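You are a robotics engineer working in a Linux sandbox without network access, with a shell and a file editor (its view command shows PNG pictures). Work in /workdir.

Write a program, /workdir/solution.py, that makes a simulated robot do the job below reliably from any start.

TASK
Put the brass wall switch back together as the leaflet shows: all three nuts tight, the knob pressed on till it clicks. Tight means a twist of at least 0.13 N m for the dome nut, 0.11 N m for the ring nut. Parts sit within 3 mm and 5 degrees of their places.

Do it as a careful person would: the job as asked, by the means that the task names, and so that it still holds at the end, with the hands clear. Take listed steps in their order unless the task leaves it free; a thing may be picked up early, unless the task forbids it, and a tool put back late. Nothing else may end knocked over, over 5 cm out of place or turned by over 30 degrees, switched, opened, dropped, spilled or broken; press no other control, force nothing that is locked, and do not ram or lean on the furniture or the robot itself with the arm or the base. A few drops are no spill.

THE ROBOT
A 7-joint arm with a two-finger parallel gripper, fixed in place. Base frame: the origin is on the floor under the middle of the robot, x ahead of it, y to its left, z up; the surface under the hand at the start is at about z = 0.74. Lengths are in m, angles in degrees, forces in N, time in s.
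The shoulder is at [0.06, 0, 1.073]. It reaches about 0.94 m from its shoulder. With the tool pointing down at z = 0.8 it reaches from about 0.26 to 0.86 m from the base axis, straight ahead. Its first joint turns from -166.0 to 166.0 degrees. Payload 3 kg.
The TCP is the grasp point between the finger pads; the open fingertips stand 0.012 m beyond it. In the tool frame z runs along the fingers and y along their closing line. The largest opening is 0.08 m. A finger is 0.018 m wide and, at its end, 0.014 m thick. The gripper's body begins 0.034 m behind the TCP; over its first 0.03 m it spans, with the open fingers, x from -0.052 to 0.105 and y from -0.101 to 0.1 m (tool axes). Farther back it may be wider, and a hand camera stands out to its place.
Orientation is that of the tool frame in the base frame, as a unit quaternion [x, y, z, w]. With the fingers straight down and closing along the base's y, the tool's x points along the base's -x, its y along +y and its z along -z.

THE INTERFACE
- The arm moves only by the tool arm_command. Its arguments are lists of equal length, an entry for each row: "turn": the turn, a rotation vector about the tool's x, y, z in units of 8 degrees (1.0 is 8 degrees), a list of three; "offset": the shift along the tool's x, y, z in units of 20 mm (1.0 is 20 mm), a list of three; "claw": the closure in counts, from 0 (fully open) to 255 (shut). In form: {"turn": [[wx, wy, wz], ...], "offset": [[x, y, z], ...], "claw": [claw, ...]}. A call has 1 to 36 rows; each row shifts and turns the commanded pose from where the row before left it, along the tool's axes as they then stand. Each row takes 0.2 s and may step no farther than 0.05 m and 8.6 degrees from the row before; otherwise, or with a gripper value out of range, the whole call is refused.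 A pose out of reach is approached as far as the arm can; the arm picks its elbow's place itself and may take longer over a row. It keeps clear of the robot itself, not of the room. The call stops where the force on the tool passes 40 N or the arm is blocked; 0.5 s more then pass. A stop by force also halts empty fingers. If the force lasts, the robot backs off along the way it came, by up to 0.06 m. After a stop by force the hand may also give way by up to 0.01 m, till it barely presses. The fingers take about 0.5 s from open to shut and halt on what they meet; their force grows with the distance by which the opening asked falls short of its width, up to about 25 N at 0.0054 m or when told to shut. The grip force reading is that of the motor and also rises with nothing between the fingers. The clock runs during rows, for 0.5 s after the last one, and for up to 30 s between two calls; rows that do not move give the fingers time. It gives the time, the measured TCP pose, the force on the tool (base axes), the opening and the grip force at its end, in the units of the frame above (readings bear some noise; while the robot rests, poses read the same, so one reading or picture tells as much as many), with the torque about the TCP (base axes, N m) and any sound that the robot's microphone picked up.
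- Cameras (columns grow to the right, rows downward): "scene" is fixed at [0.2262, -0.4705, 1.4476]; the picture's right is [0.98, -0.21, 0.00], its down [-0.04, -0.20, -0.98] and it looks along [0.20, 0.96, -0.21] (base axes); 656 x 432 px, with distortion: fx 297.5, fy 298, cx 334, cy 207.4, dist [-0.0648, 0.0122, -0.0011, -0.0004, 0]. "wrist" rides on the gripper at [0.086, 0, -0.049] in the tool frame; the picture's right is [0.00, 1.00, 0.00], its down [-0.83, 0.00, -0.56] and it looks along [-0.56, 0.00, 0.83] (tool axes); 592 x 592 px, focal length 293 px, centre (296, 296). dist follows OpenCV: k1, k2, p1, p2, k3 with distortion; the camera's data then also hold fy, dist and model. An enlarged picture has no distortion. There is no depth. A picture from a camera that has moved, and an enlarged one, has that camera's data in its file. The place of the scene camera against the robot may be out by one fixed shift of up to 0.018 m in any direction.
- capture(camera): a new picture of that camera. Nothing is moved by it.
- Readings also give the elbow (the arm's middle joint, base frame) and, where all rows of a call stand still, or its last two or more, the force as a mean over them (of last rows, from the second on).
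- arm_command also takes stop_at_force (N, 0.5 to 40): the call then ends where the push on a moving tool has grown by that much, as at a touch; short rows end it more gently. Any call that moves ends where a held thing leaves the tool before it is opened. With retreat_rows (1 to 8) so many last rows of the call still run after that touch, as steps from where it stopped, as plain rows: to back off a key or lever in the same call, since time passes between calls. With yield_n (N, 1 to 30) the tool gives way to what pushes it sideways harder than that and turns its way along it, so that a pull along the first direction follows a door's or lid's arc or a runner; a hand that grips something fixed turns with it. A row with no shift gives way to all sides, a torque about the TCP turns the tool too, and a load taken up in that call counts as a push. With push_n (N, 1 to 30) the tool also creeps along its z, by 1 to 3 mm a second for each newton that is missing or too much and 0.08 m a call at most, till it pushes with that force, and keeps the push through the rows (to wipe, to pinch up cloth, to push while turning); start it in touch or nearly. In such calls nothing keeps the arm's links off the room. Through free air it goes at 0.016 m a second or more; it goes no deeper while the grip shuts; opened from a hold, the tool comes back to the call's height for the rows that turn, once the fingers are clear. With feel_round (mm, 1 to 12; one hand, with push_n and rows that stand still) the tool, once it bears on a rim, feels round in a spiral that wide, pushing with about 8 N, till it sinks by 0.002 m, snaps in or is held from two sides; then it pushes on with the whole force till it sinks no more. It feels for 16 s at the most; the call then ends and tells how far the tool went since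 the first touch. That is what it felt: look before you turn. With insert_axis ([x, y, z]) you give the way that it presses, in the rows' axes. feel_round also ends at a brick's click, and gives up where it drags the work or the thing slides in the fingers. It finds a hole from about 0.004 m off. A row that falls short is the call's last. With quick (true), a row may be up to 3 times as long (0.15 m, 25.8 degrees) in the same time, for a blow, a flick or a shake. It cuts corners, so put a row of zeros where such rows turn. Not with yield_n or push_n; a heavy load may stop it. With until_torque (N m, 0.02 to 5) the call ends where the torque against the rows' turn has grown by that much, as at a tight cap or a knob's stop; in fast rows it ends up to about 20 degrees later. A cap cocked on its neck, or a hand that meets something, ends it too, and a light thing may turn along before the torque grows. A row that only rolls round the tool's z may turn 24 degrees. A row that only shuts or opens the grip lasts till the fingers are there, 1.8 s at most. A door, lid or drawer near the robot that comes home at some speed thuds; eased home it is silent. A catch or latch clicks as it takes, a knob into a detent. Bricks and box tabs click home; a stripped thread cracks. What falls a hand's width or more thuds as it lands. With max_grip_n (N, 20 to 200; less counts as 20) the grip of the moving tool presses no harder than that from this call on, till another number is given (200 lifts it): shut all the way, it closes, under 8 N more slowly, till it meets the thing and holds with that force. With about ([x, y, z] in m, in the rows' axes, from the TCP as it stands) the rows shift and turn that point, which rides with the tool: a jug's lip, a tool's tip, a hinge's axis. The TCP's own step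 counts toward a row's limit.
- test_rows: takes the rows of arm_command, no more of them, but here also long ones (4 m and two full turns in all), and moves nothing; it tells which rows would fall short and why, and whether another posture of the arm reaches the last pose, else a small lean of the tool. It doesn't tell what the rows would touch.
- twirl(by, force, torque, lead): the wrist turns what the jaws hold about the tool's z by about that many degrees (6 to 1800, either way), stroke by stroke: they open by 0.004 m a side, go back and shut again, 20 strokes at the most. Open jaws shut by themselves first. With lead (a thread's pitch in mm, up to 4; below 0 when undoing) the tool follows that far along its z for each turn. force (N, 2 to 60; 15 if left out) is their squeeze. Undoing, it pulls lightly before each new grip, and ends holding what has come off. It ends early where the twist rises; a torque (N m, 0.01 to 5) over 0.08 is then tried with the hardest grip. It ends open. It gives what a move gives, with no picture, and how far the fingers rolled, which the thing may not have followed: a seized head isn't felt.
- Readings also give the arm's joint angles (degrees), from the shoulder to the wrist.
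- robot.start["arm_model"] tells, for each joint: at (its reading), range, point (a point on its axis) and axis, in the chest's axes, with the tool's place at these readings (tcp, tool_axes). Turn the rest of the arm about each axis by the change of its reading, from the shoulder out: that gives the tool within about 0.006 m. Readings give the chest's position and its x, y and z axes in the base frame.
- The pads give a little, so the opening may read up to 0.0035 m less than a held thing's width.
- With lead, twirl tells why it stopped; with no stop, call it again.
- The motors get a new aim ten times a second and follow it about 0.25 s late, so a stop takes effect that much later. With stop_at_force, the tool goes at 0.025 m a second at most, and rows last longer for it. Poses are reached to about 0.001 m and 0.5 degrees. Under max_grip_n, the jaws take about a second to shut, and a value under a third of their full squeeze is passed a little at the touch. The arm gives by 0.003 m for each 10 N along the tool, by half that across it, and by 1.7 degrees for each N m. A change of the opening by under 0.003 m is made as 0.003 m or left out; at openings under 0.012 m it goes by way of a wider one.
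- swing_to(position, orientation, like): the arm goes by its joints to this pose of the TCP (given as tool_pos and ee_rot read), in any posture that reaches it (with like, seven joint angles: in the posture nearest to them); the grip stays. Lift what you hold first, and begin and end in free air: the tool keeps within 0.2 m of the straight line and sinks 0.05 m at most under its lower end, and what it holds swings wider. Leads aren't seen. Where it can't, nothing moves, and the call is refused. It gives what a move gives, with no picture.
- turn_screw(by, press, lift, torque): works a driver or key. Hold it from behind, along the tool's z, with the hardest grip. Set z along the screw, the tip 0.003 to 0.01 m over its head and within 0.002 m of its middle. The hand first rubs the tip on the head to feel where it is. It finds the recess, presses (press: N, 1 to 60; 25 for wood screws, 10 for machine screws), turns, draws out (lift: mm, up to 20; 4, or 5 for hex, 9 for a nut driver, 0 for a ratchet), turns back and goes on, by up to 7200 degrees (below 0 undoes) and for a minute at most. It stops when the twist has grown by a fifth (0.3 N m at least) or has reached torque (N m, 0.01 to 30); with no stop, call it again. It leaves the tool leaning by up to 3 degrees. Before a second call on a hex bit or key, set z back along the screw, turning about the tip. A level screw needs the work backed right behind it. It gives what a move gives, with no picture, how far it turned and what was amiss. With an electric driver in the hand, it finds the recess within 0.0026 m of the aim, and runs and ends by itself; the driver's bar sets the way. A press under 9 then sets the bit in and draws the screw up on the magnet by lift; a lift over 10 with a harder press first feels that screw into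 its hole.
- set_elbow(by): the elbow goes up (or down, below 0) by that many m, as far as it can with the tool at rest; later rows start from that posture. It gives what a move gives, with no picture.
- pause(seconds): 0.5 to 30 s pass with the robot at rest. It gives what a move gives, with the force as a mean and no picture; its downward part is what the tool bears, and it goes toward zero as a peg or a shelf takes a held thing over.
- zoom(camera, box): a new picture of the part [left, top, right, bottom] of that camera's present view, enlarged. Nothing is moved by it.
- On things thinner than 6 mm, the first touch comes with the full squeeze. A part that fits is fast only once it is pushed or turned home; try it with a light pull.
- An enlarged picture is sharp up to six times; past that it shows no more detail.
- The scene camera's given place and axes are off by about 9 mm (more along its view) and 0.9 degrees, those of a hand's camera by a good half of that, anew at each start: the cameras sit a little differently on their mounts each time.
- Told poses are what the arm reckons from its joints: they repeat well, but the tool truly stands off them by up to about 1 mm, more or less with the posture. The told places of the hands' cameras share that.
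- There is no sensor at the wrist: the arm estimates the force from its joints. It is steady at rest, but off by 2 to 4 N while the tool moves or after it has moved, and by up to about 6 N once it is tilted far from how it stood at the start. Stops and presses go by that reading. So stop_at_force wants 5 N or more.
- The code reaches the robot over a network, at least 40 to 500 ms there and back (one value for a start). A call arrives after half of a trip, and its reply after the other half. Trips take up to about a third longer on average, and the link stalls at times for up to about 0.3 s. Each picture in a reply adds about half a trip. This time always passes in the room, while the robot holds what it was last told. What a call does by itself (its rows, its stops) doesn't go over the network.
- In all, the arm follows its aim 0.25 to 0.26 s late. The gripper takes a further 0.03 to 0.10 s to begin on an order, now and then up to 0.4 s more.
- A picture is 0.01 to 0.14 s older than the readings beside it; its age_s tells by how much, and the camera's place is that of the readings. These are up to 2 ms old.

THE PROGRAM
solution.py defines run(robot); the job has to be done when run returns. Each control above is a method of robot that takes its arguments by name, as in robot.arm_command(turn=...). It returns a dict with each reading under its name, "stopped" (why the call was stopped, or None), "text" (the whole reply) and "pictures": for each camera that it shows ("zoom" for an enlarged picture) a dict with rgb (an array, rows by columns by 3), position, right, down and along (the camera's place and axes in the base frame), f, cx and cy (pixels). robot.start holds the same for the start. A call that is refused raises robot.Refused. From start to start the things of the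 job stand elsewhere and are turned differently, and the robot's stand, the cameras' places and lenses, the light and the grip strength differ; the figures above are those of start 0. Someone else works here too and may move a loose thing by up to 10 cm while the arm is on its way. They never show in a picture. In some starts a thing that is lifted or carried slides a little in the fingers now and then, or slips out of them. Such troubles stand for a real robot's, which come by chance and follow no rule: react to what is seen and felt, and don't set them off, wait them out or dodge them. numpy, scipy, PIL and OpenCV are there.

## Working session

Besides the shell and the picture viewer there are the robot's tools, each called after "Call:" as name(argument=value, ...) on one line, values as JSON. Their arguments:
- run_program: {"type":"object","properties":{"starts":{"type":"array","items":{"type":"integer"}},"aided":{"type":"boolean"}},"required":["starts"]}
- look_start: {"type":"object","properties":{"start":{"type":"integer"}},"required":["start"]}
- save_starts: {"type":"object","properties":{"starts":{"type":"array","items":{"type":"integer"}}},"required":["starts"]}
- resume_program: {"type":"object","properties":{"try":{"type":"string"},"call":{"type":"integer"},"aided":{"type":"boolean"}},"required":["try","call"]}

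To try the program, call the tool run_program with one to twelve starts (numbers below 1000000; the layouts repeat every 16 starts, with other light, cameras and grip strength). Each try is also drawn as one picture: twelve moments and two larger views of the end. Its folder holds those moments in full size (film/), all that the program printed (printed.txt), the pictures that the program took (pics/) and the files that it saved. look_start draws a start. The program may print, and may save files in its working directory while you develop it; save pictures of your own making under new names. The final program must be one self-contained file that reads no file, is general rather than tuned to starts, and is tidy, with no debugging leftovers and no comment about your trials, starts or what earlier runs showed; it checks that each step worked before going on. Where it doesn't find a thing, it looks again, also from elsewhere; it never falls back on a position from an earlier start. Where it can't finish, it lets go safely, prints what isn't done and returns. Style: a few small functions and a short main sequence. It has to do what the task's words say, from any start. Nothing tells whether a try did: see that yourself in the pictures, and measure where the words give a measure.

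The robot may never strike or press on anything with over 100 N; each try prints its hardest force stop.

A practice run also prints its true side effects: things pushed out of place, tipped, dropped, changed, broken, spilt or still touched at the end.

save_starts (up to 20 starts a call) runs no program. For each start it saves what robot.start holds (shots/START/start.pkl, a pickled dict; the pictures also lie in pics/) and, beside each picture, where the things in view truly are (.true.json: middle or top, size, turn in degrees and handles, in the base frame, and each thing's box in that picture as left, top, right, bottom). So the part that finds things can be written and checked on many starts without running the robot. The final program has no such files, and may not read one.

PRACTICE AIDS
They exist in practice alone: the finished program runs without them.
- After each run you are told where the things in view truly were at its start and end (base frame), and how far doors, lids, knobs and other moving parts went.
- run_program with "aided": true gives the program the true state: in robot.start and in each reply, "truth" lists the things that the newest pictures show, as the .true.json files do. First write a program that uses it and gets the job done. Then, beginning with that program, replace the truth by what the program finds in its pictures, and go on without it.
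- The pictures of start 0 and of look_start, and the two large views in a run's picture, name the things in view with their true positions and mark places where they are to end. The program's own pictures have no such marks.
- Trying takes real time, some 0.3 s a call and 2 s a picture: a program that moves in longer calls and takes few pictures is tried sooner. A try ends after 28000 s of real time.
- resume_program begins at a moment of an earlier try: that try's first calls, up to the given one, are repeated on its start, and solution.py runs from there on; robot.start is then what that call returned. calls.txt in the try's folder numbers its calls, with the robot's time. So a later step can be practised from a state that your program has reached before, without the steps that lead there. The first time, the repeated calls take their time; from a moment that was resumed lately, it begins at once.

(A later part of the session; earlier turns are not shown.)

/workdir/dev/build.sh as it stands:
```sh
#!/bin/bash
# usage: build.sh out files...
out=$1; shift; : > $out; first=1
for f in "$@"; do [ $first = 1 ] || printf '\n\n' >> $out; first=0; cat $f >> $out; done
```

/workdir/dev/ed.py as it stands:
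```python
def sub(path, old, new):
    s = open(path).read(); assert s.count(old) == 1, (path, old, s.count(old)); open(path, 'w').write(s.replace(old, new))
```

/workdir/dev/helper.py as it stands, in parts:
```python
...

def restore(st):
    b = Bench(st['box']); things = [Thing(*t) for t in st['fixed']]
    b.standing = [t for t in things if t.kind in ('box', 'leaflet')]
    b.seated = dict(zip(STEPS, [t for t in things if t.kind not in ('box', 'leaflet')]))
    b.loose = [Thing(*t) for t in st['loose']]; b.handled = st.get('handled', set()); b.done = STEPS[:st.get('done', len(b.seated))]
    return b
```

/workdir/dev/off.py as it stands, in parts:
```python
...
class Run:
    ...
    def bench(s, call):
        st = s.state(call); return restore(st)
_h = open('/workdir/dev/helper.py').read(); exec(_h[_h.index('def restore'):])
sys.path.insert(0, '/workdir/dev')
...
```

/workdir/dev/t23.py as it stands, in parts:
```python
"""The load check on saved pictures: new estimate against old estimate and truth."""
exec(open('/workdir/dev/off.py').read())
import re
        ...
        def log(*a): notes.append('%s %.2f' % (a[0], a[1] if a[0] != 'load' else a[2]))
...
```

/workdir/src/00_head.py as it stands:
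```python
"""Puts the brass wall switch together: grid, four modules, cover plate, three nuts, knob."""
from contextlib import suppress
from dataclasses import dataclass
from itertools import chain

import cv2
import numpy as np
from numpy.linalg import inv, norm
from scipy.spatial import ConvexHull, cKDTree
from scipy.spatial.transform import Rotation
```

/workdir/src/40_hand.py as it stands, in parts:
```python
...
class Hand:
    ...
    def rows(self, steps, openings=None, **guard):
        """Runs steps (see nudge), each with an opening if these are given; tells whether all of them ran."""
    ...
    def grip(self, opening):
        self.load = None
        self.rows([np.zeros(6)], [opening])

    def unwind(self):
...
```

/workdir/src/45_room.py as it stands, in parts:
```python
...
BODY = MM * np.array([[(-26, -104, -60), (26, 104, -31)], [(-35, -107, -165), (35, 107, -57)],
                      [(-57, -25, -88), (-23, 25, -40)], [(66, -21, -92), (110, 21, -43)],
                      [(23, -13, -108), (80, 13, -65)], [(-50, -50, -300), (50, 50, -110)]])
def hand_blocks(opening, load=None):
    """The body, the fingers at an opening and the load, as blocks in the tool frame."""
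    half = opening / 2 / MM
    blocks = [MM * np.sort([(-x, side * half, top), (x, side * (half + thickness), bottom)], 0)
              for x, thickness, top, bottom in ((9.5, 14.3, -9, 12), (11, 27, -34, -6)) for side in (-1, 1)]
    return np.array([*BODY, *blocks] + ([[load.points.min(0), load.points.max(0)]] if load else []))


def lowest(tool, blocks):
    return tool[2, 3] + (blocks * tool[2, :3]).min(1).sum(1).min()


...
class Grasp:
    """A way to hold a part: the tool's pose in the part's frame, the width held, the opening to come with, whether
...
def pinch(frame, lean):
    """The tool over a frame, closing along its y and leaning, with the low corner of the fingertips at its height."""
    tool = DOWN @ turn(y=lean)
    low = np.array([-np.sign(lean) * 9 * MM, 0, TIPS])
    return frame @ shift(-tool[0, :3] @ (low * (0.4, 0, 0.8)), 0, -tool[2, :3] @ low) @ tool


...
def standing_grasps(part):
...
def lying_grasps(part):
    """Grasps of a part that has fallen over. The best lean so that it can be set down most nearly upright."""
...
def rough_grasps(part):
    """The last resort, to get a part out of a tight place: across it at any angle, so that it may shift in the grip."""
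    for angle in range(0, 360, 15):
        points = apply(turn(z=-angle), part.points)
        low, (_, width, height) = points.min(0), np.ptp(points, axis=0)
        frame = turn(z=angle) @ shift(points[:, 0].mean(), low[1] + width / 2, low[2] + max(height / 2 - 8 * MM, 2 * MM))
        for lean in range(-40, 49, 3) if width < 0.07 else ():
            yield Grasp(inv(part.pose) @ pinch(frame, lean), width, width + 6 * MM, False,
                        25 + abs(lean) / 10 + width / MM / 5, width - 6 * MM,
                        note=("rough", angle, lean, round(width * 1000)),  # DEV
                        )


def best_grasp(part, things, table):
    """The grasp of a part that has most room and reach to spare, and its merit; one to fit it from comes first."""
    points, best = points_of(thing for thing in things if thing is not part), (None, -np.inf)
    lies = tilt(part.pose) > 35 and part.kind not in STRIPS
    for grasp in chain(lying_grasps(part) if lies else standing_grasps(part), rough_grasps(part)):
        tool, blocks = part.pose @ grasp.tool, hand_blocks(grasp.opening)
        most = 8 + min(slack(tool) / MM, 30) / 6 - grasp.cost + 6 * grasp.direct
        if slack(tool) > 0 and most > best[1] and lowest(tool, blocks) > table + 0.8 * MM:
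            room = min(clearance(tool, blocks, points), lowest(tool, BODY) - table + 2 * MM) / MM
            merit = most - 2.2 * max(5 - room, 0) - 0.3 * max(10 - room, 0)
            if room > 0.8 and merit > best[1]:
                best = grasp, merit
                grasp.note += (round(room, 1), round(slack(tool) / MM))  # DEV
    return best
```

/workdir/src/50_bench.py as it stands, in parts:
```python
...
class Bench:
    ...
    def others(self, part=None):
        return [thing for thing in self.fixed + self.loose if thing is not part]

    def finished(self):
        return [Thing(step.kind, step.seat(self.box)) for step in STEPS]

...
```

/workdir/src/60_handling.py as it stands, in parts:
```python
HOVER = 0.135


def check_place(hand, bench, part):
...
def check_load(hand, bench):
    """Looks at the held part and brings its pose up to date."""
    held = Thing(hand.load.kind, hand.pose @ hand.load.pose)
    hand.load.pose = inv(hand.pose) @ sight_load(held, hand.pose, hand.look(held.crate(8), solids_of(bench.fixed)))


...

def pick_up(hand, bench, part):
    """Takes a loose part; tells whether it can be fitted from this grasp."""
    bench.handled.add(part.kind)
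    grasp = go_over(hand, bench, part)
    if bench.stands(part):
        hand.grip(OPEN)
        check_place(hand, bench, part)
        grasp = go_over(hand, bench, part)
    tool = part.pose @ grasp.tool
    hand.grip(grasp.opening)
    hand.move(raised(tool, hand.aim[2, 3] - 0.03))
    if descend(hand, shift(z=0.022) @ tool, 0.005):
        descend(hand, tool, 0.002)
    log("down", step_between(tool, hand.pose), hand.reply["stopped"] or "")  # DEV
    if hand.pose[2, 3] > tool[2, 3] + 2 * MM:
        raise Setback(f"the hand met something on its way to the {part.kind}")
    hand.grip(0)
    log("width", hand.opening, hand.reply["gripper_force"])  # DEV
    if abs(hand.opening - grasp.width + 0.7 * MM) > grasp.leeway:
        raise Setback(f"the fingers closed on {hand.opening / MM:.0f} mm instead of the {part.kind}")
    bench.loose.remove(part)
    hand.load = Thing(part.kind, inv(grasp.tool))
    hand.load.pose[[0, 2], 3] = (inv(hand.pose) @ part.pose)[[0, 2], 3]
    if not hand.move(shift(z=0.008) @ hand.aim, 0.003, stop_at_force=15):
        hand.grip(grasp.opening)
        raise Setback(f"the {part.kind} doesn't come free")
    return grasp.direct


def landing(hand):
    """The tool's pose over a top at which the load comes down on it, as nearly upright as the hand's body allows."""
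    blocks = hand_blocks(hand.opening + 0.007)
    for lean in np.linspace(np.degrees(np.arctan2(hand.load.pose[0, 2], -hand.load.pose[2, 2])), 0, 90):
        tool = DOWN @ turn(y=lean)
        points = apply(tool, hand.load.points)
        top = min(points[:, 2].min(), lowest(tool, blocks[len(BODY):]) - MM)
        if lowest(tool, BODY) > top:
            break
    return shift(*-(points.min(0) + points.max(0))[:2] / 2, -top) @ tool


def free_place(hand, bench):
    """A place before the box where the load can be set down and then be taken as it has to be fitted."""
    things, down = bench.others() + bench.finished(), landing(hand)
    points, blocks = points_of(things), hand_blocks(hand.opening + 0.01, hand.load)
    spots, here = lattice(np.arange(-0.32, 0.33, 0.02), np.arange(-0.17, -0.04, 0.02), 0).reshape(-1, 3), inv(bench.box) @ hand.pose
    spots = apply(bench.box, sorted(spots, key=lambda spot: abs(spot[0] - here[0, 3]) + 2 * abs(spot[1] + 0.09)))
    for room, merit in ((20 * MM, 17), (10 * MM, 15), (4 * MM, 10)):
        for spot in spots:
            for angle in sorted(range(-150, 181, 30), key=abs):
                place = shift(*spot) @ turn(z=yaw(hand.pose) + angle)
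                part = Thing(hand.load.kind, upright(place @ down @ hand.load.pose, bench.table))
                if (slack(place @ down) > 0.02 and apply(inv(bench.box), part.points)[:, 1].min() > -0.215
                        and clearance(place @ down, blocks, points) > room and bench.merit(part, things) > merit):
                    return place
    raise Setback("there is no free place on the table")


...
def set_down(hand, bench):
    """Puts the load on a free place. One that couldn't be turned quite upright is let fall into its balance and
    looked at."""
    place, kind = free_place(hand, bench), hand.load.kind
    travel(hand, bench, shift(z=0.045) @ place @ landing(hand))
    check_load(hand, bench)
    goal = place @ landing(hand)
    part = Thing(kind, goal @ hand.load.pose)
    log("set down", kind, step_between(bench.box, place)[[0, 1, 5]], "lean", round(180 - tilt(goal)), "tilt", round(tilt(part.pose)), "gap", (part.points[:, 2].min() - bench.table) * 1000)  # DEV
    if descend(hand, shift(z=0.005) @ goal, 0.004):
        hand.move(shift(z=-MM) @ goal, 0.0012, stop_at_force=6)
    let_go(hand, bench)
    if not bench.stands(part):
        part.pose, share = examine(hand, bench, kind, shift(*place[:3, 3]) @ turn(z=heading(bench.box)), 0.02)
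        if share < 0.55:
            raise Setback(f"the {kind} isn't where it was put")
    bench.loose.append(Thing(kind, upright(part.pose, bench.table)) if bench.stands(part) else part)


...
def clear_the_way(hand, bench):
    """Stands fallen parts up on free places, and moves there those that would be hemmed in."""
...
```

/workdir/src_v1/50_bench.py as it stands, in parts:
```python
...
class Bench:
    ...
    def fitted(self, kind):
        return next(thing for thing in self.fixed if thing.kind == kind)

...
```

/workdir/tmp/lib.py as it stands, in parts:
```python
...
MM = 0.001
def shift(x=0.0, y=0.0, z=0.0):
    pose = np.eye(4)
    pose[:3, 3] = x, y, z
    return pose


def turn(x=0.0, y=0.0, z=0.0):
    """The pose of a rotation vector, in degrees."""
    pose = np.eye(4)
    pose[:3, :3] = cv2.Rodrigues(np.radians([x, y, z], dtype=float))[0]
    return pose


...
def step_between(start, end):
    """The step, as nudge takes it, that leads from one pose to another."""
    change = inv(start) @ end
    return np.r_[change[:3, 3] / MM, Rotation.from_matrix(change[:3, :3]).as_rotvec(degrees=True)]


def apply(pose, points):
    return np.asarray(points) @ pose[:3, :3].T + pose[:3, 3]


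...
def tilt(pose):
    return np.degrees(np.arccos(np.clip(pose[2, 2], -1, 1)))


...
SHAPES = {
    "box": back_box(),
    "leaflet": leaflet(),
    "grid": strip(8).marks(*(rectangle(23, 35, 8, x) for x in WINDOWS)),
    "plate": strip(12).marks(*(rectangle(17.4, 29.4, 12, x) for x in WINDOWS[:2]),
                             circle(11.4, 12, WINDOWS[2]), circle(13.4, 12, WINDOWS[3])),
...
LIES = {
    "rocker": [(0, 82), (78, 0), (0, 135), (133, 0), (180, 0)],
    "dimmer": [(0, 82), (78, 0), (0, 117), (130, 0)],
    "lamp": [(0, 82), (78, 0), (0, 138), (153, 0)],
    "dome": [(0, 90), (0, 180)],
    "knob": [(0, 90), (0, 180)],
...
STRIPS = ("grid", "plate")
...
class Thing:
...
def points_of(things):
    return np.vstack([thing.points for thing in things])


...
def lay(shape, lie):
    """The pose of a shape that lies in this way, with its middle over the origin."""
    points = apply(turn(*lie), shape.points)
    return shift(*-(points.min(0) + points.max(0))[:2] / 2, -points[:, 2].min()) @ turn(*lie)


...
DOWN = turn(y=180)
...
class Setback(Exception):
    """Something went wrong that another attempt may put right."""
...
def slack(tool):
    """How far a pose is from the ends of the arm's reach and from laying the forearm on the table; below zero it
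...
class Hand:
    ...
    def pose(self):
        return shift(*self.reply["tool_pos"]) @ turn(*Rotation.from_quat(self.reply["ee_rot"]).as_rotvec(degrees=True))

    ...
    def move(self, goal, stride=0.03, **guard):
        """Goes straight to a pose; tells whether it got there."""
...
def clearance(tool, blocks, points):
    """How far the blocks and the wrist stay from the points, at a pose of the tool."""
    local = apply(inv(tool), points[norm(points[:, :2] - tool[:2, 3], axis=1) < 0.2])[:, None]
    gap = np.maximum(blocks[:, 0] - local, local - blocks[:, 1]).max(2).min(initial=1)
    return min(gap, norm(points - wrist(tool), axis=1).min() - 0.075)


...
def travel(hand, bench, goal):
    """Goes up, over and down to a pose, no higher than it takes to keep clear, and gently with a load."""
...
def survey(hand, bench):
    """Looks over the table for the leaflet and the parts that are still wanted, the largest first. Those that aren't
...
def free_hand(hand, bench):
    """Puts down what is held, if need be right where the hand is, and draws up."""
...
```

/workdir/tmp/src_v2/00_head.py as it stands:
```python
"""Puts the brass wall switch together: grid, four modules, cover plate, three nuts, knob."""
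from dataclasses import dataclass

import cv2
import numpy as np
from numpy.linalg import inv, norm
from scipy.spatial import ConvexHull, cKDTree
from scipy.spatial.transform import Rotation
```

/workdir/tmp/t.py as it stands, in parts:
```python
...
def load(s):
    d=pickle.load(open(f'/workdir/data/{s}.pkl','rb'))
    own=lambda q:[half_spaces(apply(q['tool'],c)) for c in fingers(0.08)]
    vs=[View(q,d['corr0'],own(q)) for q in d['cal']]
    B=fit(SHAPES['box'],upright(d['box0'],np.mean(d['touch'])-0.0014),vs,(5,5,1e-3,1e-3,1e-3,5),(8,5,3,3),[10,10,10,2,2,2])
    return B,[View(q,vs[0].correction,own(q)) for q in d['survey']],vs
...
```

```bash
cd /workdir && python - <<'E'
exec(open('dev/ed.py').read())
sub('src/45_room.py', '''    for angle in range(0, 360, 15):
        points = apply(turn(z=-angle), part.points)
        low, (_, width, height) = points.min(0), np.ptp(points, axis=0)
        frame = turn(z=angle) @ shift(points[:, 0].mean(), low[1] + width / 2, low[2] + max(height / 2 - 8 * MM, 2 * MM))
        for lean in range(-40, 49, 3) if width < 0.07 else ():
            yield Grasp(inv(part.pose) @ pinch(frame, lean), width, width + 6 * MM, False,
                        25 + abs(lean) / 10 + width / MM / 5, width - 6 * MM,
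                        note=("rough", angle, lean, round(width * 1000)),  # DEV
                        )
''', '''    for angle, aside, higher in product(range(0, 360, 15), (0, -0.15, 0.15), (0, 0.25)):
        points = apply(turn(z=-angle), part.points)
        low, (length, width, height) = points.min(0), np.ptp(points, axis=0)
        tips = low[2] + max(height / 2 - 8 * MM, 2 * MM) + higher * height
        frame = turn(z=angle) @ shift(points[:, 0].mean() + aside * length, low[1] + width / 2, tips)
        for lean in range(-40, 49, 3) if width < 0.07 else ():
            yield Grasp(inv(part.pose) @ pinch(frame, lean), width, width + 6 * MM, False,
                        25 + abs(lean) / 10 + width / MM / 5 + 20 * (abs(aside) + higher), width - 6 * MM,
                        note=("rough", angle, lean, round(width * 1000), aside, higher),  # DEV
                        )
''')
sub('src/45_room.py', '''def best_grasp(part, things, table):
    """The grasp of a part that has most room and reach to spare, and its merit; one to fit it from comes first."""
    points, best = points_of(thing for thing in things if thing is not part), (None, -np.inf)
    lies = tilt(part.pose) > 35 and part.kind not in STRIPS
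    for grasp in chain(lying_grasps(part) if lies else standing_grasps(part), rough_grasps(part)):
        tool''', '''def best_of(grasps, part, points, table):
    """The grasp that has most room and reach to spare, and its merit; one to fit the part from comes first."""
    best = None, -np.inf
    for grasp in grasps:
        tool''')
sub('src/45_room.py', '''  # DEV
    return best
''', '''  # DEV
    return best


def best_grasp(part, things, table):
    points, lies = points_of(thing for thing in things if thing is not part), tilt(part.pose) > 35 and part.kind not in STRIPS
    grasp, merit = best_of(lying_grasps(part) if lies else standing_grasps(part), part, points, table)
    return (grasp, merit) if grasp else best_of(rough_grasps(part), part, points, table)
''')
sub('src/00_head.py', 'from itertools import chain', 'from itertools import product, takewhile')
sub('src/60_handling.py', '''def landing(hand):
    """The tool's pose over a top at which the load comes down on it, as nearly upright as the hand's body allows."""
    blocks = hand_blocks(hand.opening + 0.007)
    for lean in np.linspace(np.degrees(np.arctan2(hand.load.pose[0, 2], -hand.load.pose[2, 2])), 0, 90):
        tool = DOWN @ turn(y=lean)
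        points = apply(tool, hand.load.points)
        top = min(points[:, 2].min(), lowest(tool, blocks[len(BODY):]) - MM)
        if lowest(tool, BODY) > top:
            break
    return shift(*-(points.min(0) + points.max(0))[:2] / 2, -top) @ tool


def free_place(hand, bench):
    """A place before the box where the load can be set down and then be taken as it has to be fitted."""
    things, down = bench.others() + bench.finished(), landing(hand)
''', '''def landing(hand, lean):
    """The pose of the leaning tool over a top at which the load comes down on it, or else the fingertips nearly do."""
    tool = DOWN @ turn(y=lean)
    points = apply(tool, hand.load.points)
    top = min(points[:, 2].min(), lowest(tool, hand_blocks(hand.opening + 0.007)[len(BODY):]) - MM)
    return shift(*-(points.min(0) + points.max(0))[:2] / 2, -top) @ tool


def righting_lean(hand):
    """The lean of the tool that lands the load as nearly upright as the hand's body allows."""
    axis = hand.load.pose[:3, 2]
    wanted = np.degrees(np.arctan2(axis[0], -axis[2])) if abs(axis[1]) < 0.7 else 0
    return next((lean for lean in np.linspace(wanted, 0, 90) if lowest(landing(hand, lean), BODY) > 0), 0)


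def free_place(hand, bench, down):
    """A place before the box where the load can be landed and then be taken as it has to be fitted."""
    things = bench.others() + bench.finished()
''')
sub('src/60_handling.py', '''    place, kind = free_place(hand, bench), hand.load.kind
    travel(hand, bench, shift(z=0.045) @ place @ landing(hand))
    check_load(hand, bench)
    goal = place @ landing(hand)
''', '''    lean, kind = righting_lean(hand), hand.load.kind
    place = free_place(hand, bench, landing(hand, lean))
    travel(hand, bench, shift(z=0.045) @ place @ landing(hand, lean))
    check_load(hand, bench)
    goal = place @ landing(hand, lean)
''')
E
cat > dev/t25.py <<'E'
exec(open('/workdir/dev/off.py').read())
src=open('/workdir/dev/helper.py').read(); exec(src[src.index('def restore'):])
st=pickle.load(open('/workdir/runs/042_start59/state_0104.pkl','rb'))
b=restore(st)
part=[t for t in b.loose if t.kind=='dimmer'][0]
t=time.time(); g,m=best_grasp(part,b.others(),b.table); print(g and g.note,m,time.time()-t)
rng=np.random.default_rng(0)
from collections import Counter
C=Counter()
for i in range(150):
    kind=rng.choice(['rocker','dimmer','lamp','dome','knob','ring'])
    lie=([(0,0)]+LIES[kind][:2])[rng.integers(len(LIES[kind][:2])+1)]
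    p=Thing(kind,b.box@shift(rng.uniform(-.15,.15),rng.uniform(.06,.13))@turn(z=rng.uniform(0,360))@lay(SHAPES[kind],lie))
    loc=apply(inv(b.box),p.points)
    if loc[:,1].max()>.143 or (loc[:,1].min()<.05 and abs(loc[:,0]).min()<.11): continue
    g,m=best_grasp(p,b.fixed,b.table)
    C['none' if g is None else 'rough' if g.note[0]=='rough' else 'ok']+=1
    if g is None: print(kind,lie,step_between(b.box,p.pose)[:2])
print(C)
E
python dev/t25.py
```

```text
('rough', 225, 38, 54, -0.15, 0.25, 3.9, 0) -43.59755321640592 0.76670241355896
ring (0, 0) [66.4 96.8]
ring (0, 0) [88.9 76.1]
ring (0, 90) [152.4 125.4]
ring (0, 90) [ -1.7 101. ]
ring (0, 0) [109.1 128.7]
ring (0, 0) [11.7 91. ]
knob (0, 0) [ 69.6 103. ]
knob (0, 0) [-77.5 122.2]
dome (0, 180) [-112.   120.5]
knob (0, 0) [-95.2 121.6]
dome (0, 180) [-75.9  69.9]
ring (0, 0) [-93.7 107.1]
dome (0, 90) [ 23.9 124.1]
dome (0, 90) [78.9 67.6]
ring (0, 0) [67.8 66.1]
ring (0, 0) [100.5  86.7]
knob (0, 180) [84.4 94. ]
dome (0, 90) [ 94.9 104.2]
dome (0, 90) [143.3 118.5]
ring (0, 90) [25.6 89.4]
ring (0, 0) [ 74.6 105.1]
ring (0, 0) [-91.8 126.2]
ring (0, 90) [ 20.3 132.2]
knob (0, 0) [37.5 89. ]
knob (0, 180) [-91.4 128. ]
dome (0, 90) [58.4 94.2]
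dome (0, 0) [112.6 125.9]
knob (0, 90) [78.  85.9]
dome (0, 90) [82.  96.3]
dome (0, 180) [ -4.6 130. ]
ring (0, 90) [85.9 98.3]
Counter({'rough': 75, 'none': 31, 'ok': 26})
```

```bash
cd /workdir && python - <<'E'
exec(open('dev/ed.py').read())
sub('src/60_handling.py', '''def pick_up(hand, bench, part):''', '''def leave_edge(hand, bench):
    """Carries the load low, away from the table's front edge, as far as the way is free."""
    points, blocks = points_of(bench.others()), hand_blocks(hand.opening, hand.load)
    depths = np.arange(0.02, MIDDLE_LANE - (inv(bench.box) @ hand.aim)[1, 3], 0.008)
    ways = [[shift(*bench.box[:3, :3] @ (slant * depth, depth, 0)) @ hand.aim for depth in depths] for slant in (0, -0.5, 0.5, -1, 1)]
    way = max((list(takewhile(lambda pose: clearance(pose, blocks, points) > 6 * MM and slack(pose) > 0.01, way)) for way in ways), key=len)
    log("edge", len(way), len(depths))  # DEV
    if way:
        hand.move(way[-1], 0.015)


def pick_up(hand, bench, part):''')
sub('src/60_handling.py', '''        raise Setback(f"the {part.kind} doesn't come free")
''', '''        raise Setback(f"the {part.kind} doesn't come free")
    leave_edge(hand, bench)
''')
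sub('src/60_handling.py', 'HOVER = 0.135\n', 'HOVER = 0.135\nMIDDLE_LANE = -0.09  # The line along the box, on the side of the robot, near which parts are put down.\n')
sub('src/60_handling.py', '2 * abs(spot[1] + 0.09)', '2 * abs(spot[1] - MIDDLE_LANE)')
E
grep -n "MIDDLE_LANE" src/*; cat dev/x10.py; cat dev/resume.py
```

```text
src/60_handling.py:2:MIDDLE_LANE = -0.09  # The line along the box, on the side of the robot, near which parts are put down.
src/60_handling.py:60:    depths = np.arange(0.02, MIDDLE_LANE - (inv(bench.box) @ hand.aim)[1, 3], 0.008)
src/60_handling.py:118:    spots = apply(bench.box, sorted(spots, key=lambda spot: abs(spot[0] - here[0, 3]) + 2 * abs(spot[1] - MIDDLE_LANE)))
true_travel, RNG, DROPPED = travel, None, set()


def travel(hand, bench, goal):
    n = len(bench.done)
    if hand.load and n not in DROPPED and hand.load.kind == STEPS[n].kind and norm((goal - STEPS[n].seat(bench.box))[:2, 3]) < 0.04:
        DROPPED.add(n)
        if RNG.random() < (0.35 if hand.load.kind in STRIPS else 0.65):
            poses = path(raised(hand.aim, goal[2, 3]), goal, 0.01)
            pose = poses[int(RNG.uniform(0.05, 1) * len(poses))]
            lean = RNG.choice([0, 25]) * (hand.load.kind not in STRIPS)
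            true_travel(hand, bench, within_reach(shift(z=0.005) @ pose @ turn(y=lean), 0.005))
            log("DROP", hand.load.kind, apply(inv(bench.box), hand.pose[:3, 3]) * 1000, lean)
            DEVSTATE['slips'] = 1
            hand.load = None
            hand.rows([(3, 0, 0, 0, 0, 0)] * 3, [hand.opening + 0.008] * 3)
            raise Setback("dropped")
    true_travel(hand, bench, goal)


def tighten(hand, bench, step):
    nut, seat = bench.seated[step], step.seat(bench.box)
    travel(hand, bench, tool_at(raised(seat, bench.table + 0.11), FULL_TURN[1]))
    hand.grip(NUT_OPENING)
    if step.kind == "ring":
        run_down(hand, bench, step)
    let_go(hand, bench)


def real_run(robot):
    global RNG
    RNG = np.random.default_rng(int(robot.start["pictures"]["wrist"]["rgb"].sum()))
    hand, bench, tries = Hand(robot), None, {}
    while True:
        try:
            bench = bench or calibrate(hand)
            assemble(hand, bench)
            break
        except (Setback, robot.Refused) as trouble:
            log("SETBACK", trouble); bench and keep(hand, bench)
            n = len(bench.done) if bench else -1
            tries[n] = tries.get(n, 0) + 1
            if tries[n] > 4:
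                print("GAVE UP", n, trouble); break
            if bench:
                free_hand(hand, bench)
    print(tries)
"""usage: resume.py try statecall experiment.py  -> solution.py with the state embedded"""
import sys, pickle, subprocess, glob
name, call, exp = sys.argv[1], int(sys.argv[2]), sys.argv[3]
state = pickle.load(open('/workdir/runs/%s/state_%04d.pkl' % (name, call), 'rb'))
subprocess.run('cd /workdir && dev/build.sh solution.py src/[0-9]* dev/helper.py ' + exp, shell=True)
open('/workdir/solution.py', 'a').write('''

STATE = pickle.loads(%r)


def run(robot):
    spy = Spy(robot)
    DEVSTATE['calls'], DEVSTATE['f'], DEVSTATE['box'] = %d, STATE['f'], STATE['box']
    spy.start = dict(robot.start)
    spy.start['pictures'] = dict(wrist=dict(rgb=np.zeros((592, 592, 3), np.uint8), f=STATE['f'], cx=296, cy=296, position=[0, 0, 0], right=[1, 0, 0], down=[0, 1, 0], along=[0, 0, 1]))
    hand = Hand(spy)
    hand.correction, hand.mount, hand.aim, hand.asked = STATE['correction'], STATE['mount'], STATE['aim'], STATE['asked']
    bench = restore(STATE); hand.load = STATE.get('load') and Thing(*STATE['load'])
    try:
        experiment(spy, hand, bench)
    except Exception:
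        log(traceback.format_exc()); print(traceback.format_exc()[-600:])
''' % (pickle.dumps(state), call))
```

```bash
cd /workdir && sed -n '/^44[0-9] .*grasp knob/,$p' runs/042_start60/log.txt | cut -c1-220; echo; sed -n '/^41 /,/^77 /p' runs/042_start58/log.txt | cut -c1-200; echo; sed -n '/^41 /,/^8[0-9] /p' runs/042_start57/log.txt | cut -c1-200; echo;  sed -n '/^69 /,/^135 /p' runs/042_start67/log.txt | cut -c1-200
```

```text
443 1152 grasp knob (0, 0, 0, 8, 51.0, 104) 19.0 
446 1158 check knob 0.83 [-0.8 -0.1  0. ]
446 1158 grasp knob (0, 0, 0, 8, 51.0, 103) 19.0 
450 1168 down [-0.3  0.9 -0.4  0.   0.1  0. ] 
451 1169 STOPPED stopped in row 1: the force on the tool passed its limit at 40 N (the readings are from after the stop); the commanded pose is now the measured one [1.4, -1.7, -0.5]
451 1169 width 0.0261 45.1
455 1178 load knob 0.8 [-0.3  0.1 -0.1  0.   0.2  0. ] 
456 1178 refit ring 0.5 [ 0.1  0.1  0.1 -0.   0.  -0. ] 
459 1184 lower [-0.4 -0.1 -6.  -0.  -0.4 -0. ] [2.0, -0.4, 0.0] True
460 1187 felt [-0.3 -0.   0.5  0.3 -0.2 -0. ]  
467 1202 EXTRA {'heard': 'snap'}
467 1202 pressed [-0.2 -0.5  1.   0.1 -0.  -0.1] [-4.8, -8.0, 22.0] snap
468 1205 short [ 0.7  0.2  9.9 -0.  -0.1 -0.1] None
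472 1210 inspect knob 0.84 [  0.5   0.4  -0.3  -0.    0.  178.2] 

41 91 leaflet [  0.4 143.5  -0.1] 0.97
41 91 survey grid 0.94 0.28 
41 91 survey plate 0.91 0.31 
41 91 survey rocker 0.84 0.49 
41 91 survey rocker 0.75 0.45 
41 91 survey lamp 0.87 0.4 
41 91 survey dimmer 0.9 0.47 
41 91 survey knob 0.93 0.72 
41 91 survey dome 0.84 0.47 
41 91 survey dome 0.86 0.45 
41 91 survey ring 0.69 0.28 
41 91 ===== grid
41 91 grasp grid (0, 0, 0, 10, 22.6, 33) 19.0 
44 123 check grid 0.94 [-0.1  0.1  0.1]
44 123 grasp grid (0, 0, 0, 10, 22.6, 33) 19.0 
48 135 down [ 0.2 -0.7 -0.3 -0.1  0.2  0.2] 
49 136 STOPPED stopped in row 1: the force on the tool passed its limit at 40 N (the readings are from after the stop); the commanded pose is now the measured one [-1.2, 1.2, 1.9]
49 136 width 0.067 3.3
49 136 SETBACK the fingers closed on 67 mm instead of the grid
64 170 leaflet [  0.4 143.4  -0. ] 0.97
64 170 survey grid 0.94 0.28 
64 170 survey plate 0.9 0.32 
64 170 survey rocker 0.8 0.49 
64 170 survey rocker 0.75 0.45 
64 170 survey lamp 0.86 0.4 
64 170 survey dimmer 0.89 0.47 
64 170 survey knob 0.92 0.72 
64 170 survey dome 0.87 0.48 
64 170 survey dome 0.9 0.46 
64 170 survey ring 0.71 0.29 
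64 170 ===== grid
64 170 grasp grid (0, 0, 0, 10, 21.7, 32) 19.0 
67 197 check grid 0.96 [-0.3  0.1  0.2]
67 197 grasp grid (0, 0, 0, 10, 21.6, 32) 19.0 
71 209 down [-0.3 -0.5 -0.5  0.1 -0.  -0.1] 
72 210 width 0.0573 30.2
76 218 load grid 0.82 [ 0.  -0.1 -0.5  0.1  0.2  0.1] 
77 218 refit box 0.77 [-0.  0. -0.  0.  0. -0.] 

41 102 leaflet [  0.2 143.1   0. ] 0.8
41 102 survey grid 0.83 0.29 
41 102 survey plate 0.93 0.27 
41 102 survey rocker 0.62 0.48 
41 102 survey rocker 0.59 0.43 
41 102 survey lamp 0.8 0.56 
41 102 survey dimmer 0.85 0.49 
41 102 survey knob 0.88 0.77 
41 102 survey dome 0.83 0.62 
41 102 survey dome 0.89 0.6 
41 102 survey ring 0.68 0.41 
41 102 ===== grid
41 102 grasp grid (0, 0, 0, 10, 8.2, 44) 18.5 
44 131 check grid 0.98 [-0.1  0.2  0. ]
44 131 grasp grid (0, 0, 0, 10, 8.2, 44) 18.5 
48 144 down [ 0.1 -0.4 -0.3 -0.1  0.1  0.2] 
49 146 width 0.0108 27.1
49 146 SETBACK the fingers closed on 11 mm instead of the grid
64 181 leaflet [  0.2 143.2   0. ] 0.82
64 181 survey grid 0.79 0.3 
64 181 survey plate 0.93 0.27 
64 181 survey rocker 0.64 0.48 
64 181 survey rocker 0.6 0.44 
64 181 survey lamp 0.8 0.55 
64 181 survey dimmer 0.88 0.48 
64 181 survey knob 0.95 0.77 
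64 181 survey dome 0.9 0.6 
64 181 survey dome 0.79 0.63 
64 181 survey ring 0.73 0.39 
64 181 ===== grid
64 181 grasp grid (0, 0, -24, 10, 6.4, 22) 8.2 
67 206 check grid 0.81 [-0.1 -0.2 -0.3]
67 206 grasp grid (0, 0, -24, 10, 5.8, 22) 8.1 
71 219 down [-0.2  0.5  1.   0.  -0.2 -0.3] 
72 221 width 0.0576 26.7
77 239 slid 0.49 [-0.7  0.  -0.6  0.1  0.1 -0. ]
77 239 askew 0.51 [ 5.1 -0.  -4.4  0.4 11.9  0.1]
77 239 load grid 0.54 [ 0.4  0.  -0.5  0.1  0.1 -0. ] 
77 239 set down grid [-220.   -70.   -78.5] lean 24 tilt 0 gap 0.0001
81 252 grasp grid (0, 0, 0, 10, 14.9, 146) 19.0 

69 173 STOPPED stopped in row 5: the held thing left the tool; the commanded pose is now the measured one [-0.2, 0.1, 0.0]
69 173 SLIP at [-204.1   33.5   85.2]
69 173 short [-0.1  0.5  4.8 -0.3  0.  -0.2] stopped in row 5: the held thing left the tool; the commanded pose is now the measured one
69 173 SETBACK the arm didn't get where it was sent
85 207 leaflet [  0.1 143.1   0.1] 1.0
85 207 survey grid 0.93 0.29 
85 207 survey plate 0.9 0.34 
85 207 survey rocker 0.82 0.55 
85 207 survey rocker 0.74 0.43 
85 207 survey lamp 0.87 0.46 
85 207 survey dimmer 0.87 0.42 
85 207 survey knob 0.94 0.71 
85 207 survey dome 0.89 0.45 
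85 207 survey dome 0.89 0.44 
92 243 examine ring 0.77 [-221.7  -90.6   -1. ] 1 
92 243 ===== grid
92 243 grasp grid (0, 0, 0, 10, 14.9, 50) 19.0 
95 253 check grid 0.95 [ 0.2  0.  -0. ]
95 253 grasp grid (0, 0, 0, 10, 14.9, 50) 19.0 
100 265 down [-0.6  0.5 -6.  -0.3 -0.1  0.1] stopped in row 5: the force on the tool changed by as much as was asked; the commanded pose now lies on the row's line, as far along as the tool got
100 265 SETBACK the hand met something on its way to the grid
115 294 leaflet [  0.2 143.1   0. ] 1.0
115 294 survey grid 0.92 0.27 
115 294 survey plate 0.91 0.34 
115 294 survey rocker 0.82 0.55 
115 294 survey rocker 0.74 0.43 
115 294 survey lamp 0.86 0.46 
115 294 survey dimmer 0.87 0.43 
115 294 survey knob 0.95 0.71 
115 294 survey dome 0.88 0.45 
115 294 survey dome 0.9 0.42 
122 330 examine ring 0.74 [-221.7  -90.8   -1. ] 2 
122 330 ===== grid
122 330 grasp grid (0, 0, 0, 10, 7.2, 39) 18.2 
125 341 check grid 0.94 [ 0.5 -0.3 -0. ]
125 341 grasp grid (0, 0, 0, 10, 7.2, 38) 18.2 
129 352 down [ 0.1 -0.1 -0.4  0.  -0.  -0.1] 
130 354 width 0.0574 35.1
134 362 load grid 0.91 [ 0.9  0.3 -0.6  0.1 -0.   0. ] 
135 362 refit box 0.92 [-0.1  0.4 -0.   0.   0.   0. ] 
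```

```bash
cd /workdir && python - <<'E'
exec(open('dev/ed.py').read())
sub('src/40_hand.py', '''        self.load = None
        self.rows([np.zeros(6)], [opening])
''', '''        """Brings the fingers to an opening; tries once more if a stop halts them."""
        self.load = None
        return any(self.rows([np.zeros(6)], [opening]) for _ in range(2))
''')
E
cat dev/x9.py; cat dev/x11.py; ls runs/042_start62/state* runs/042_start59/state*
```

```text
def experiment(robot, hand, bench):
    for _ in range(4):
        try:
            clear_the_way(hand, bench)
            break
        except Setback as t:
            log("SETBACK", t); print(t)
            free_hand(hand, bench); survey(hand, bench)
def experiment(robot, hand, bench):
    hand.reply = dict(hand.reply); robot.start.update({'tool_pos': [0.2109, 0.5125, 1.0722], 'ee_rot': [0, 1, 0, 0], 'joint angles': [73.4, -2.3, 0.2, 121.1, 0.0, 61.1, 73.6]})
    r = hand.reply; print(r['joint angles'], r['elbow'], r['tool_pos'])
    hand.unwind(); r = hand.reply; print(r['text'][:700])
    for x, y, roll in [(-0.25, -0.06, -90), (0, -0.09, 0), (-0.25, -0.06, 90), (0, 0, 180), (0.25, -0.06, 90), (0.25, -0.06, -90)]:
        travel(hand, bench, within_reach(tool_at(bench.box @ shift(x, y, 0.29), roll), 0.015))
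        r = hand.reply; print(r['joint angles'], r['elbow'], round(azimuth(hand.pose)))
runs/042_start59/state_0068.pkl
runs/042_start59/state_0104.pkl
runs/042_start59/state_0141.pkl
runs/042_start59/state_0177.pkl
runs/042_start59/state_0214.pkl
runs/042_start59/state_0250.pkl
runs/042_start59/state_0286.pkl
runs/042_start59/state_0322.pkl
runs/042_start59/state_0358.pkl
runs/042_start59/state_0394.pkl
runs/042_start59/state_0430.pkl
runs/042_start59/state_0466.pkl
runs/042_start62/state_0041.pkl
runs/042_start62/state_0062.pkl
runs/042_start62/state_0073.pkl
runs/042_start62/state_0102.pkl
runs/042_start62/state_0123.pkl
runs/042_start62/state_0134.pkl
runs/042_start62/state_0203.pkl
runs/042_start62/state_0254.pkl
runs/042_start62/state_0320.pkl
runs/042_start62/state_0341.pkl
runs/042_start62/state_0362.pkl
runs/042_start62/state_0383.pkl
runs/042_start62/state_0404.pkl
runs/042_start62/state_0407.pkl
runs/042_start62/state_0431.pkl
runs/042_start62/state_0501.pkl
runs/042_start62/state_0562.pkl
runs/042_start62/state_0623.pkl
```

```bash
cd /workdir && python - <<'E'
exec(open('dev/ed.py').read())
sub('src/40_hand.py', '''        return any(self.rows([np.zeros(6)], [opening]) for _ in range(2))
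''', '''        if not self.rows([np.zeros(6)], [opening]):
            self.rows([np.zeros(6)], [opening])
''')
E
python dev/resume.py 042_start59 104 dev/x9.py
```

```text
(no output)
```

Call:
resume_program(try="042_start59", call=104)

```text
start 59: the program ran to its end; ended at 555 s after 82 calls; force stops 0; side effects: none; picture: runs/043_start59/film.png
truly, at the start (base frame, m): switch grid middle [0.411, 0.687, 0.744], turned 37.0 degrees; rocker switch middle [0.531, 0.684, 0.759], turned -105.0 degrees; rocker switch middle [0.488, 0.53, 0.759], turned -55.0 degrees; dimmer module middle [0.636, 0.609, 0.766], turned -151.0 degrees; pilot lamp middle [0.244, 0.684, 0.759], turned 26.0 degrees; brass cover plate middle [0.84, 0.355, 0.746], turned 118.0 degrees; dome nut middle [0.45, 0.592, 0.747], turned -133.0 degrees; dome nut middle [0.754, 0.238, 0.747], turned -8.0 degrees; ring nut middle [0.564, 0.344, 0.744], turned 97.0 degrees; dimmer knob middle [0.451, 0.45, 0.75], turned -105.0 degrees
truly, at the end (base frame, m): switch grid middle [0.411, 0.687, 0.744], turned 37.0 degrees; rocker switch middle [0.404, 0.545, 0.759], turned -165.0 degrees; rocker switch middle [0.488, 0.53, 0.759], turned -55.0 degrees; dimmer module middle [0.643, 0.36, 0.766], turned -68.0 degrees; pilot lamp middle [0.244, 0.684, 0.759], turned 26.0 degrees; brass cover plate middle [0.84, 0.355, 0.746], turned 118.0 degrees; dome nut middle [0.45, 0.592, 0.747], turned -133.0 degrees; dome nut middle [0.754, 0.238, 0.747], turned -8.0 degrees; ring nut middle [0.564, 0.332, 0.744], turned 86.0 degrees; dimmer knob middle [0.451, 0.45, 0.75], turned -105.0 degrees; leaflet middle [0.762, 0.706, 0.873], turned -45.0 degrees
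a part slipped out of the fingers
```

```bash
cd /workdir && grep -v survey runs/043_start59/log.txt | cut -c1-220
```

```text
104 289 grasp dimmer ('rough', 225, 38, 54, -0.15, 0.25, 3.9, 0) -43.6 
109 309 down [ 0.6 -0.4 -0.8 -0.1  0.1  0. ] 
110 311 width 0.038 43.1
111 312 edge 0 0
115 324 slid 0.26 [ 6.9 -4.6  1.7 -0.   0.  -0.1]
115 324 askew 0.23 [ 0.5  2.8 -1.4 -0.3 -1.  -2.2]
115 324 load dimmer 0.25 [ 0.1 -0.1 -0.1 -0.  -0.  -0.1] 
115 324 set down dimmer [  60.  -110.    89.9] lean 0 tilt 102 gap -0.0001
126 348 examine dimmer 0.72 [ 39.3 -80.3   9.9] 82 
126 348 grasp dimmer ('lying', 42, -28, 10, 6.9, 104) 9.6 
131 380 down [ 0.8  0.1 -1.1 -0.1  0.1  0.2] 
132 382 width 0.0412 43.4
133 383 edge 0 0
135 387 STOPPED stopped in row 4: the held thing left the tool; the commanded pose is now the measured one [-0.8, -1.0, -1.9]
135 387 SLIP at [  65.3 -100.6  100.6]
135 387 SETBACK a part slipped out of the fingers
150 414 leaflet [ -0.2 143.5   0. ] 1.0
157 443 examine rocker 0.81 [-69.4 -80.7  -0.2] 0 
164 474 examine rocker 0.8 [-139.3 -128.6   -0.7] 0 
171 507 examine dimmer 0.75 [ 126.9 -191.3    9.8] 82 
171 507 grasp dimmer ('lying', 42, -28, 10, 10.0, 49) 10.4 
176 534 down [ 0.1  0.8 -0.5 -0.   0.   0.1] 
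177 536 width 0.0412 42.2
178 537 edge 0 14
182 546 slid 0.91 [-1.1  0.1 -1.4  0.   0.2  0.2]
182 546 load dimmer 0.91 [-1.1  0.1 -1.4  0.   0.2  0.2] 
182 546 set down dimmer [160.  -90.  -22.9] lean 54 tilt 0 gap -0.0001
```

View /workdir/runs/043_start59/film.png

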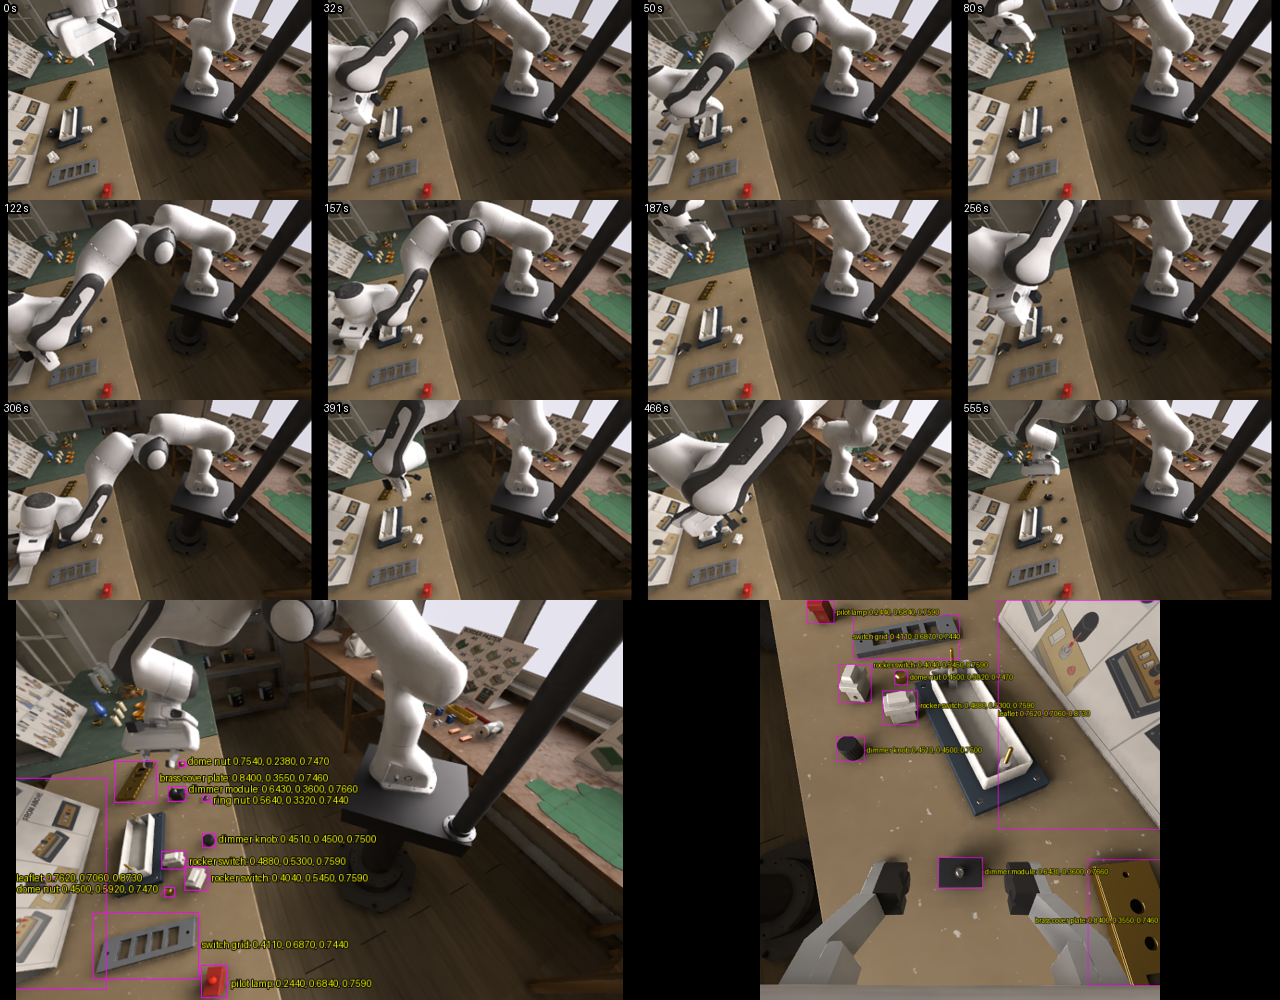

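```bash
cd /workdir && python - <<'E'
exec(open('dev/ed.py').read())
sub('src/60_handling.py', 'hand.move(shift(z=0.008) @ hand.aim, 0.003, stop_at_force=15)', 'hand.move(shift(z=0.022) @ hand.aim, 0.004, stop_at_force=15)')
sub('src/60_handling.py', 'clearance(pose, blocks, points) > 6 * MM and slack', 'clearance(pose, blocks, points) > 4 * MM and slack')
E
cat > dev/x12.py <<'E'
def experiment(robot, hand, bench):
    free_hand(hand, bench); survey(hand, bench)
    for _ in range(4):
        try:
            clear_the_way(hand, bench)
            break
        except Setback as t:
            log("SETBACK", t); print(t)
            free_hand(hand, bench); survey(hand, bench)
E
python dev/resume.py 042_start62 203 dev/x12.py
```

```text
(no output)
```

Call:
resume_program(try="042_start62", call=203)

```text
start 62: the program ran to its end; ended at 871 s after 104 calls; force stops 0; side effects: none; picture: runs/044_start62/film.png
truly, at the start (base frame, m): switch grid middle [0.419, 0.706, 0.744], turned 142.0 degrees; rocker switch middle [0.264, 0.62, 0.759], turned 67.0 degrees; rocker switch middle [0.387, 0.548, 0.759], turned 44.0 degrees; dimmer module middle [0.442, 0.473, 0.766], turned 104.0 degrees; pilot lamp middle [0.613, 0.217, 0.759], turned -40.0 degrees; brass cover plate middle [0.726, 0.33, 0.746], turned 122.0 degrees; dome nut middle [0.558, 0.361, 0.747], turned -10.0 degrees; dome nut middle [0.563, 0.28, 0.747], turned 38.0 degrees; ring nut middle [0.48, 0.41, 0.744], turned -158.0 degrees; dimmer knob middle [0.465, 0.334, 0.75], turned -157.0 degrees
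truly, at the end (base frame, m): switch grid middle [0.558, 0.502, 0.787], turned -45.0 degrees; rocker switch middle [0.525, 0.535, 0.79], turned 135.0 degrees; rocker switch middle [0.41, 0.41, 0.759], turned 153.0 degrees; dimmer module middle [0.338, 0.595, 0.766], turned 13.0 degrees; pilot lamp middle [0.613, 0.217, 0.759], turned -40.0 degrees; brass cover plate middle [0.726, 0.33, 0.746], turned 122.0 degrees; dome nut middle [0.558, 0.361, 0.747], turned -10.0 degrees; dome nut middle [0.563, 0.28, 0.747], turned 38.0 degrees; ring nut middle [0.48, 0.41, 0.744], turned -158.0 degrees; dimmer knob middle [0.465, 0.334, 0.75], turned -157.0 degrees; leaflet middle [0.707, 0.678, 0.873], turned -47.0 degrees
```

```bash
cd /workdir && grep -v survey runs/044_start62/log.txt | cut -c1-220; dev/build.sh solution.py src/[0-9]* dev/helper.py
```

```text
218 586 leaflet [-22.5 134.1  -2.3] 0.82
225 612 examine rocker 0.66 [-115.4  -88.5   10.2] 83 
232 643 examine dimmer 0.74 [-183.2  -89.7   10.1] 83 
232 643 grasp rocker ('lying', 38, -4, 90, 7.6, 147) -11.4 
237 672 down [-0.4  0.5 -0.4 -0.2 -0.1 -0.2] 
238 674 width 0.0372 34.6
239 676 edge 0 0
243 681 slid 0.56 [-0.3  0.6 -0.1 -0.2 -0.4 -0.6]
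243 681 askew 0.57 [-0.3  0.2  0.1 -0.1 -0.8 -0.8]
243 681 load rocker 0.54 [-0.5  0.2  0.  -0.2 -0.4 -0.7] 
243 681 set down rocker [-100.  -110.    78.5] lean 0 tilt 90 gap -0.0
254 705 examine rocker 0.69 [-119.  -104.9   10.3] 82 
254 705 grasp dimmer ('lying', 42, 48, 11, 8.0, 53) 9.6 
259 736 down [-0.7 -0.3 -1.  -0.1 -0.2  0.1] 
260 737 width 0.0413 34.3
261 740 edge 0 0
265 749 load dimmer 0.85 [-0.8 -0.1  0.  -0.   0.6 -0.1] 
265 749 set down dimmer [-220.   -90.    58.6] lean 35 tilt 1 gap -0.0
269 759 grasp rocker ('lying', 42, 44, 82, 4.9, 108) -9.4 
274 776 down [-0.8 -0.  -0.2  0.1  0.1 -0. ] 
275 777 width 0.0413 34.9
276 779 edge 0 0
280 787 slid 0.66 [-0.  -0.2 -0.2  0.2  0.5 -0. ]
280 787 load rocker 0.66 [-0.  -0.2 -0.2  0.2  0.5 -0. ] 
280 787 set down rocker [ -80.  -170.  -131.2] lean 55 tilt 71 gap -0.0
291 815 examine rocker 0.8 [ -89.9 -181.7    9.9] 82 
291 815 grasp rocker ('lying', 42, -24, 14, 9.9, 159) 9.2 
296 847 down [ 0.1 -1.   0.1  0.1  0.1 -0. ] 
297 848 width 0.042 34.5
298 851 edge 1 7
303 860 load rocker 0.83 [-0.6 -0.3 -0.1  0.1 -0.1 -0.4] 
303 860 set down rocker [ -40.  -170.  -161.4] lean 57 tilt 2 gap -0.0
```

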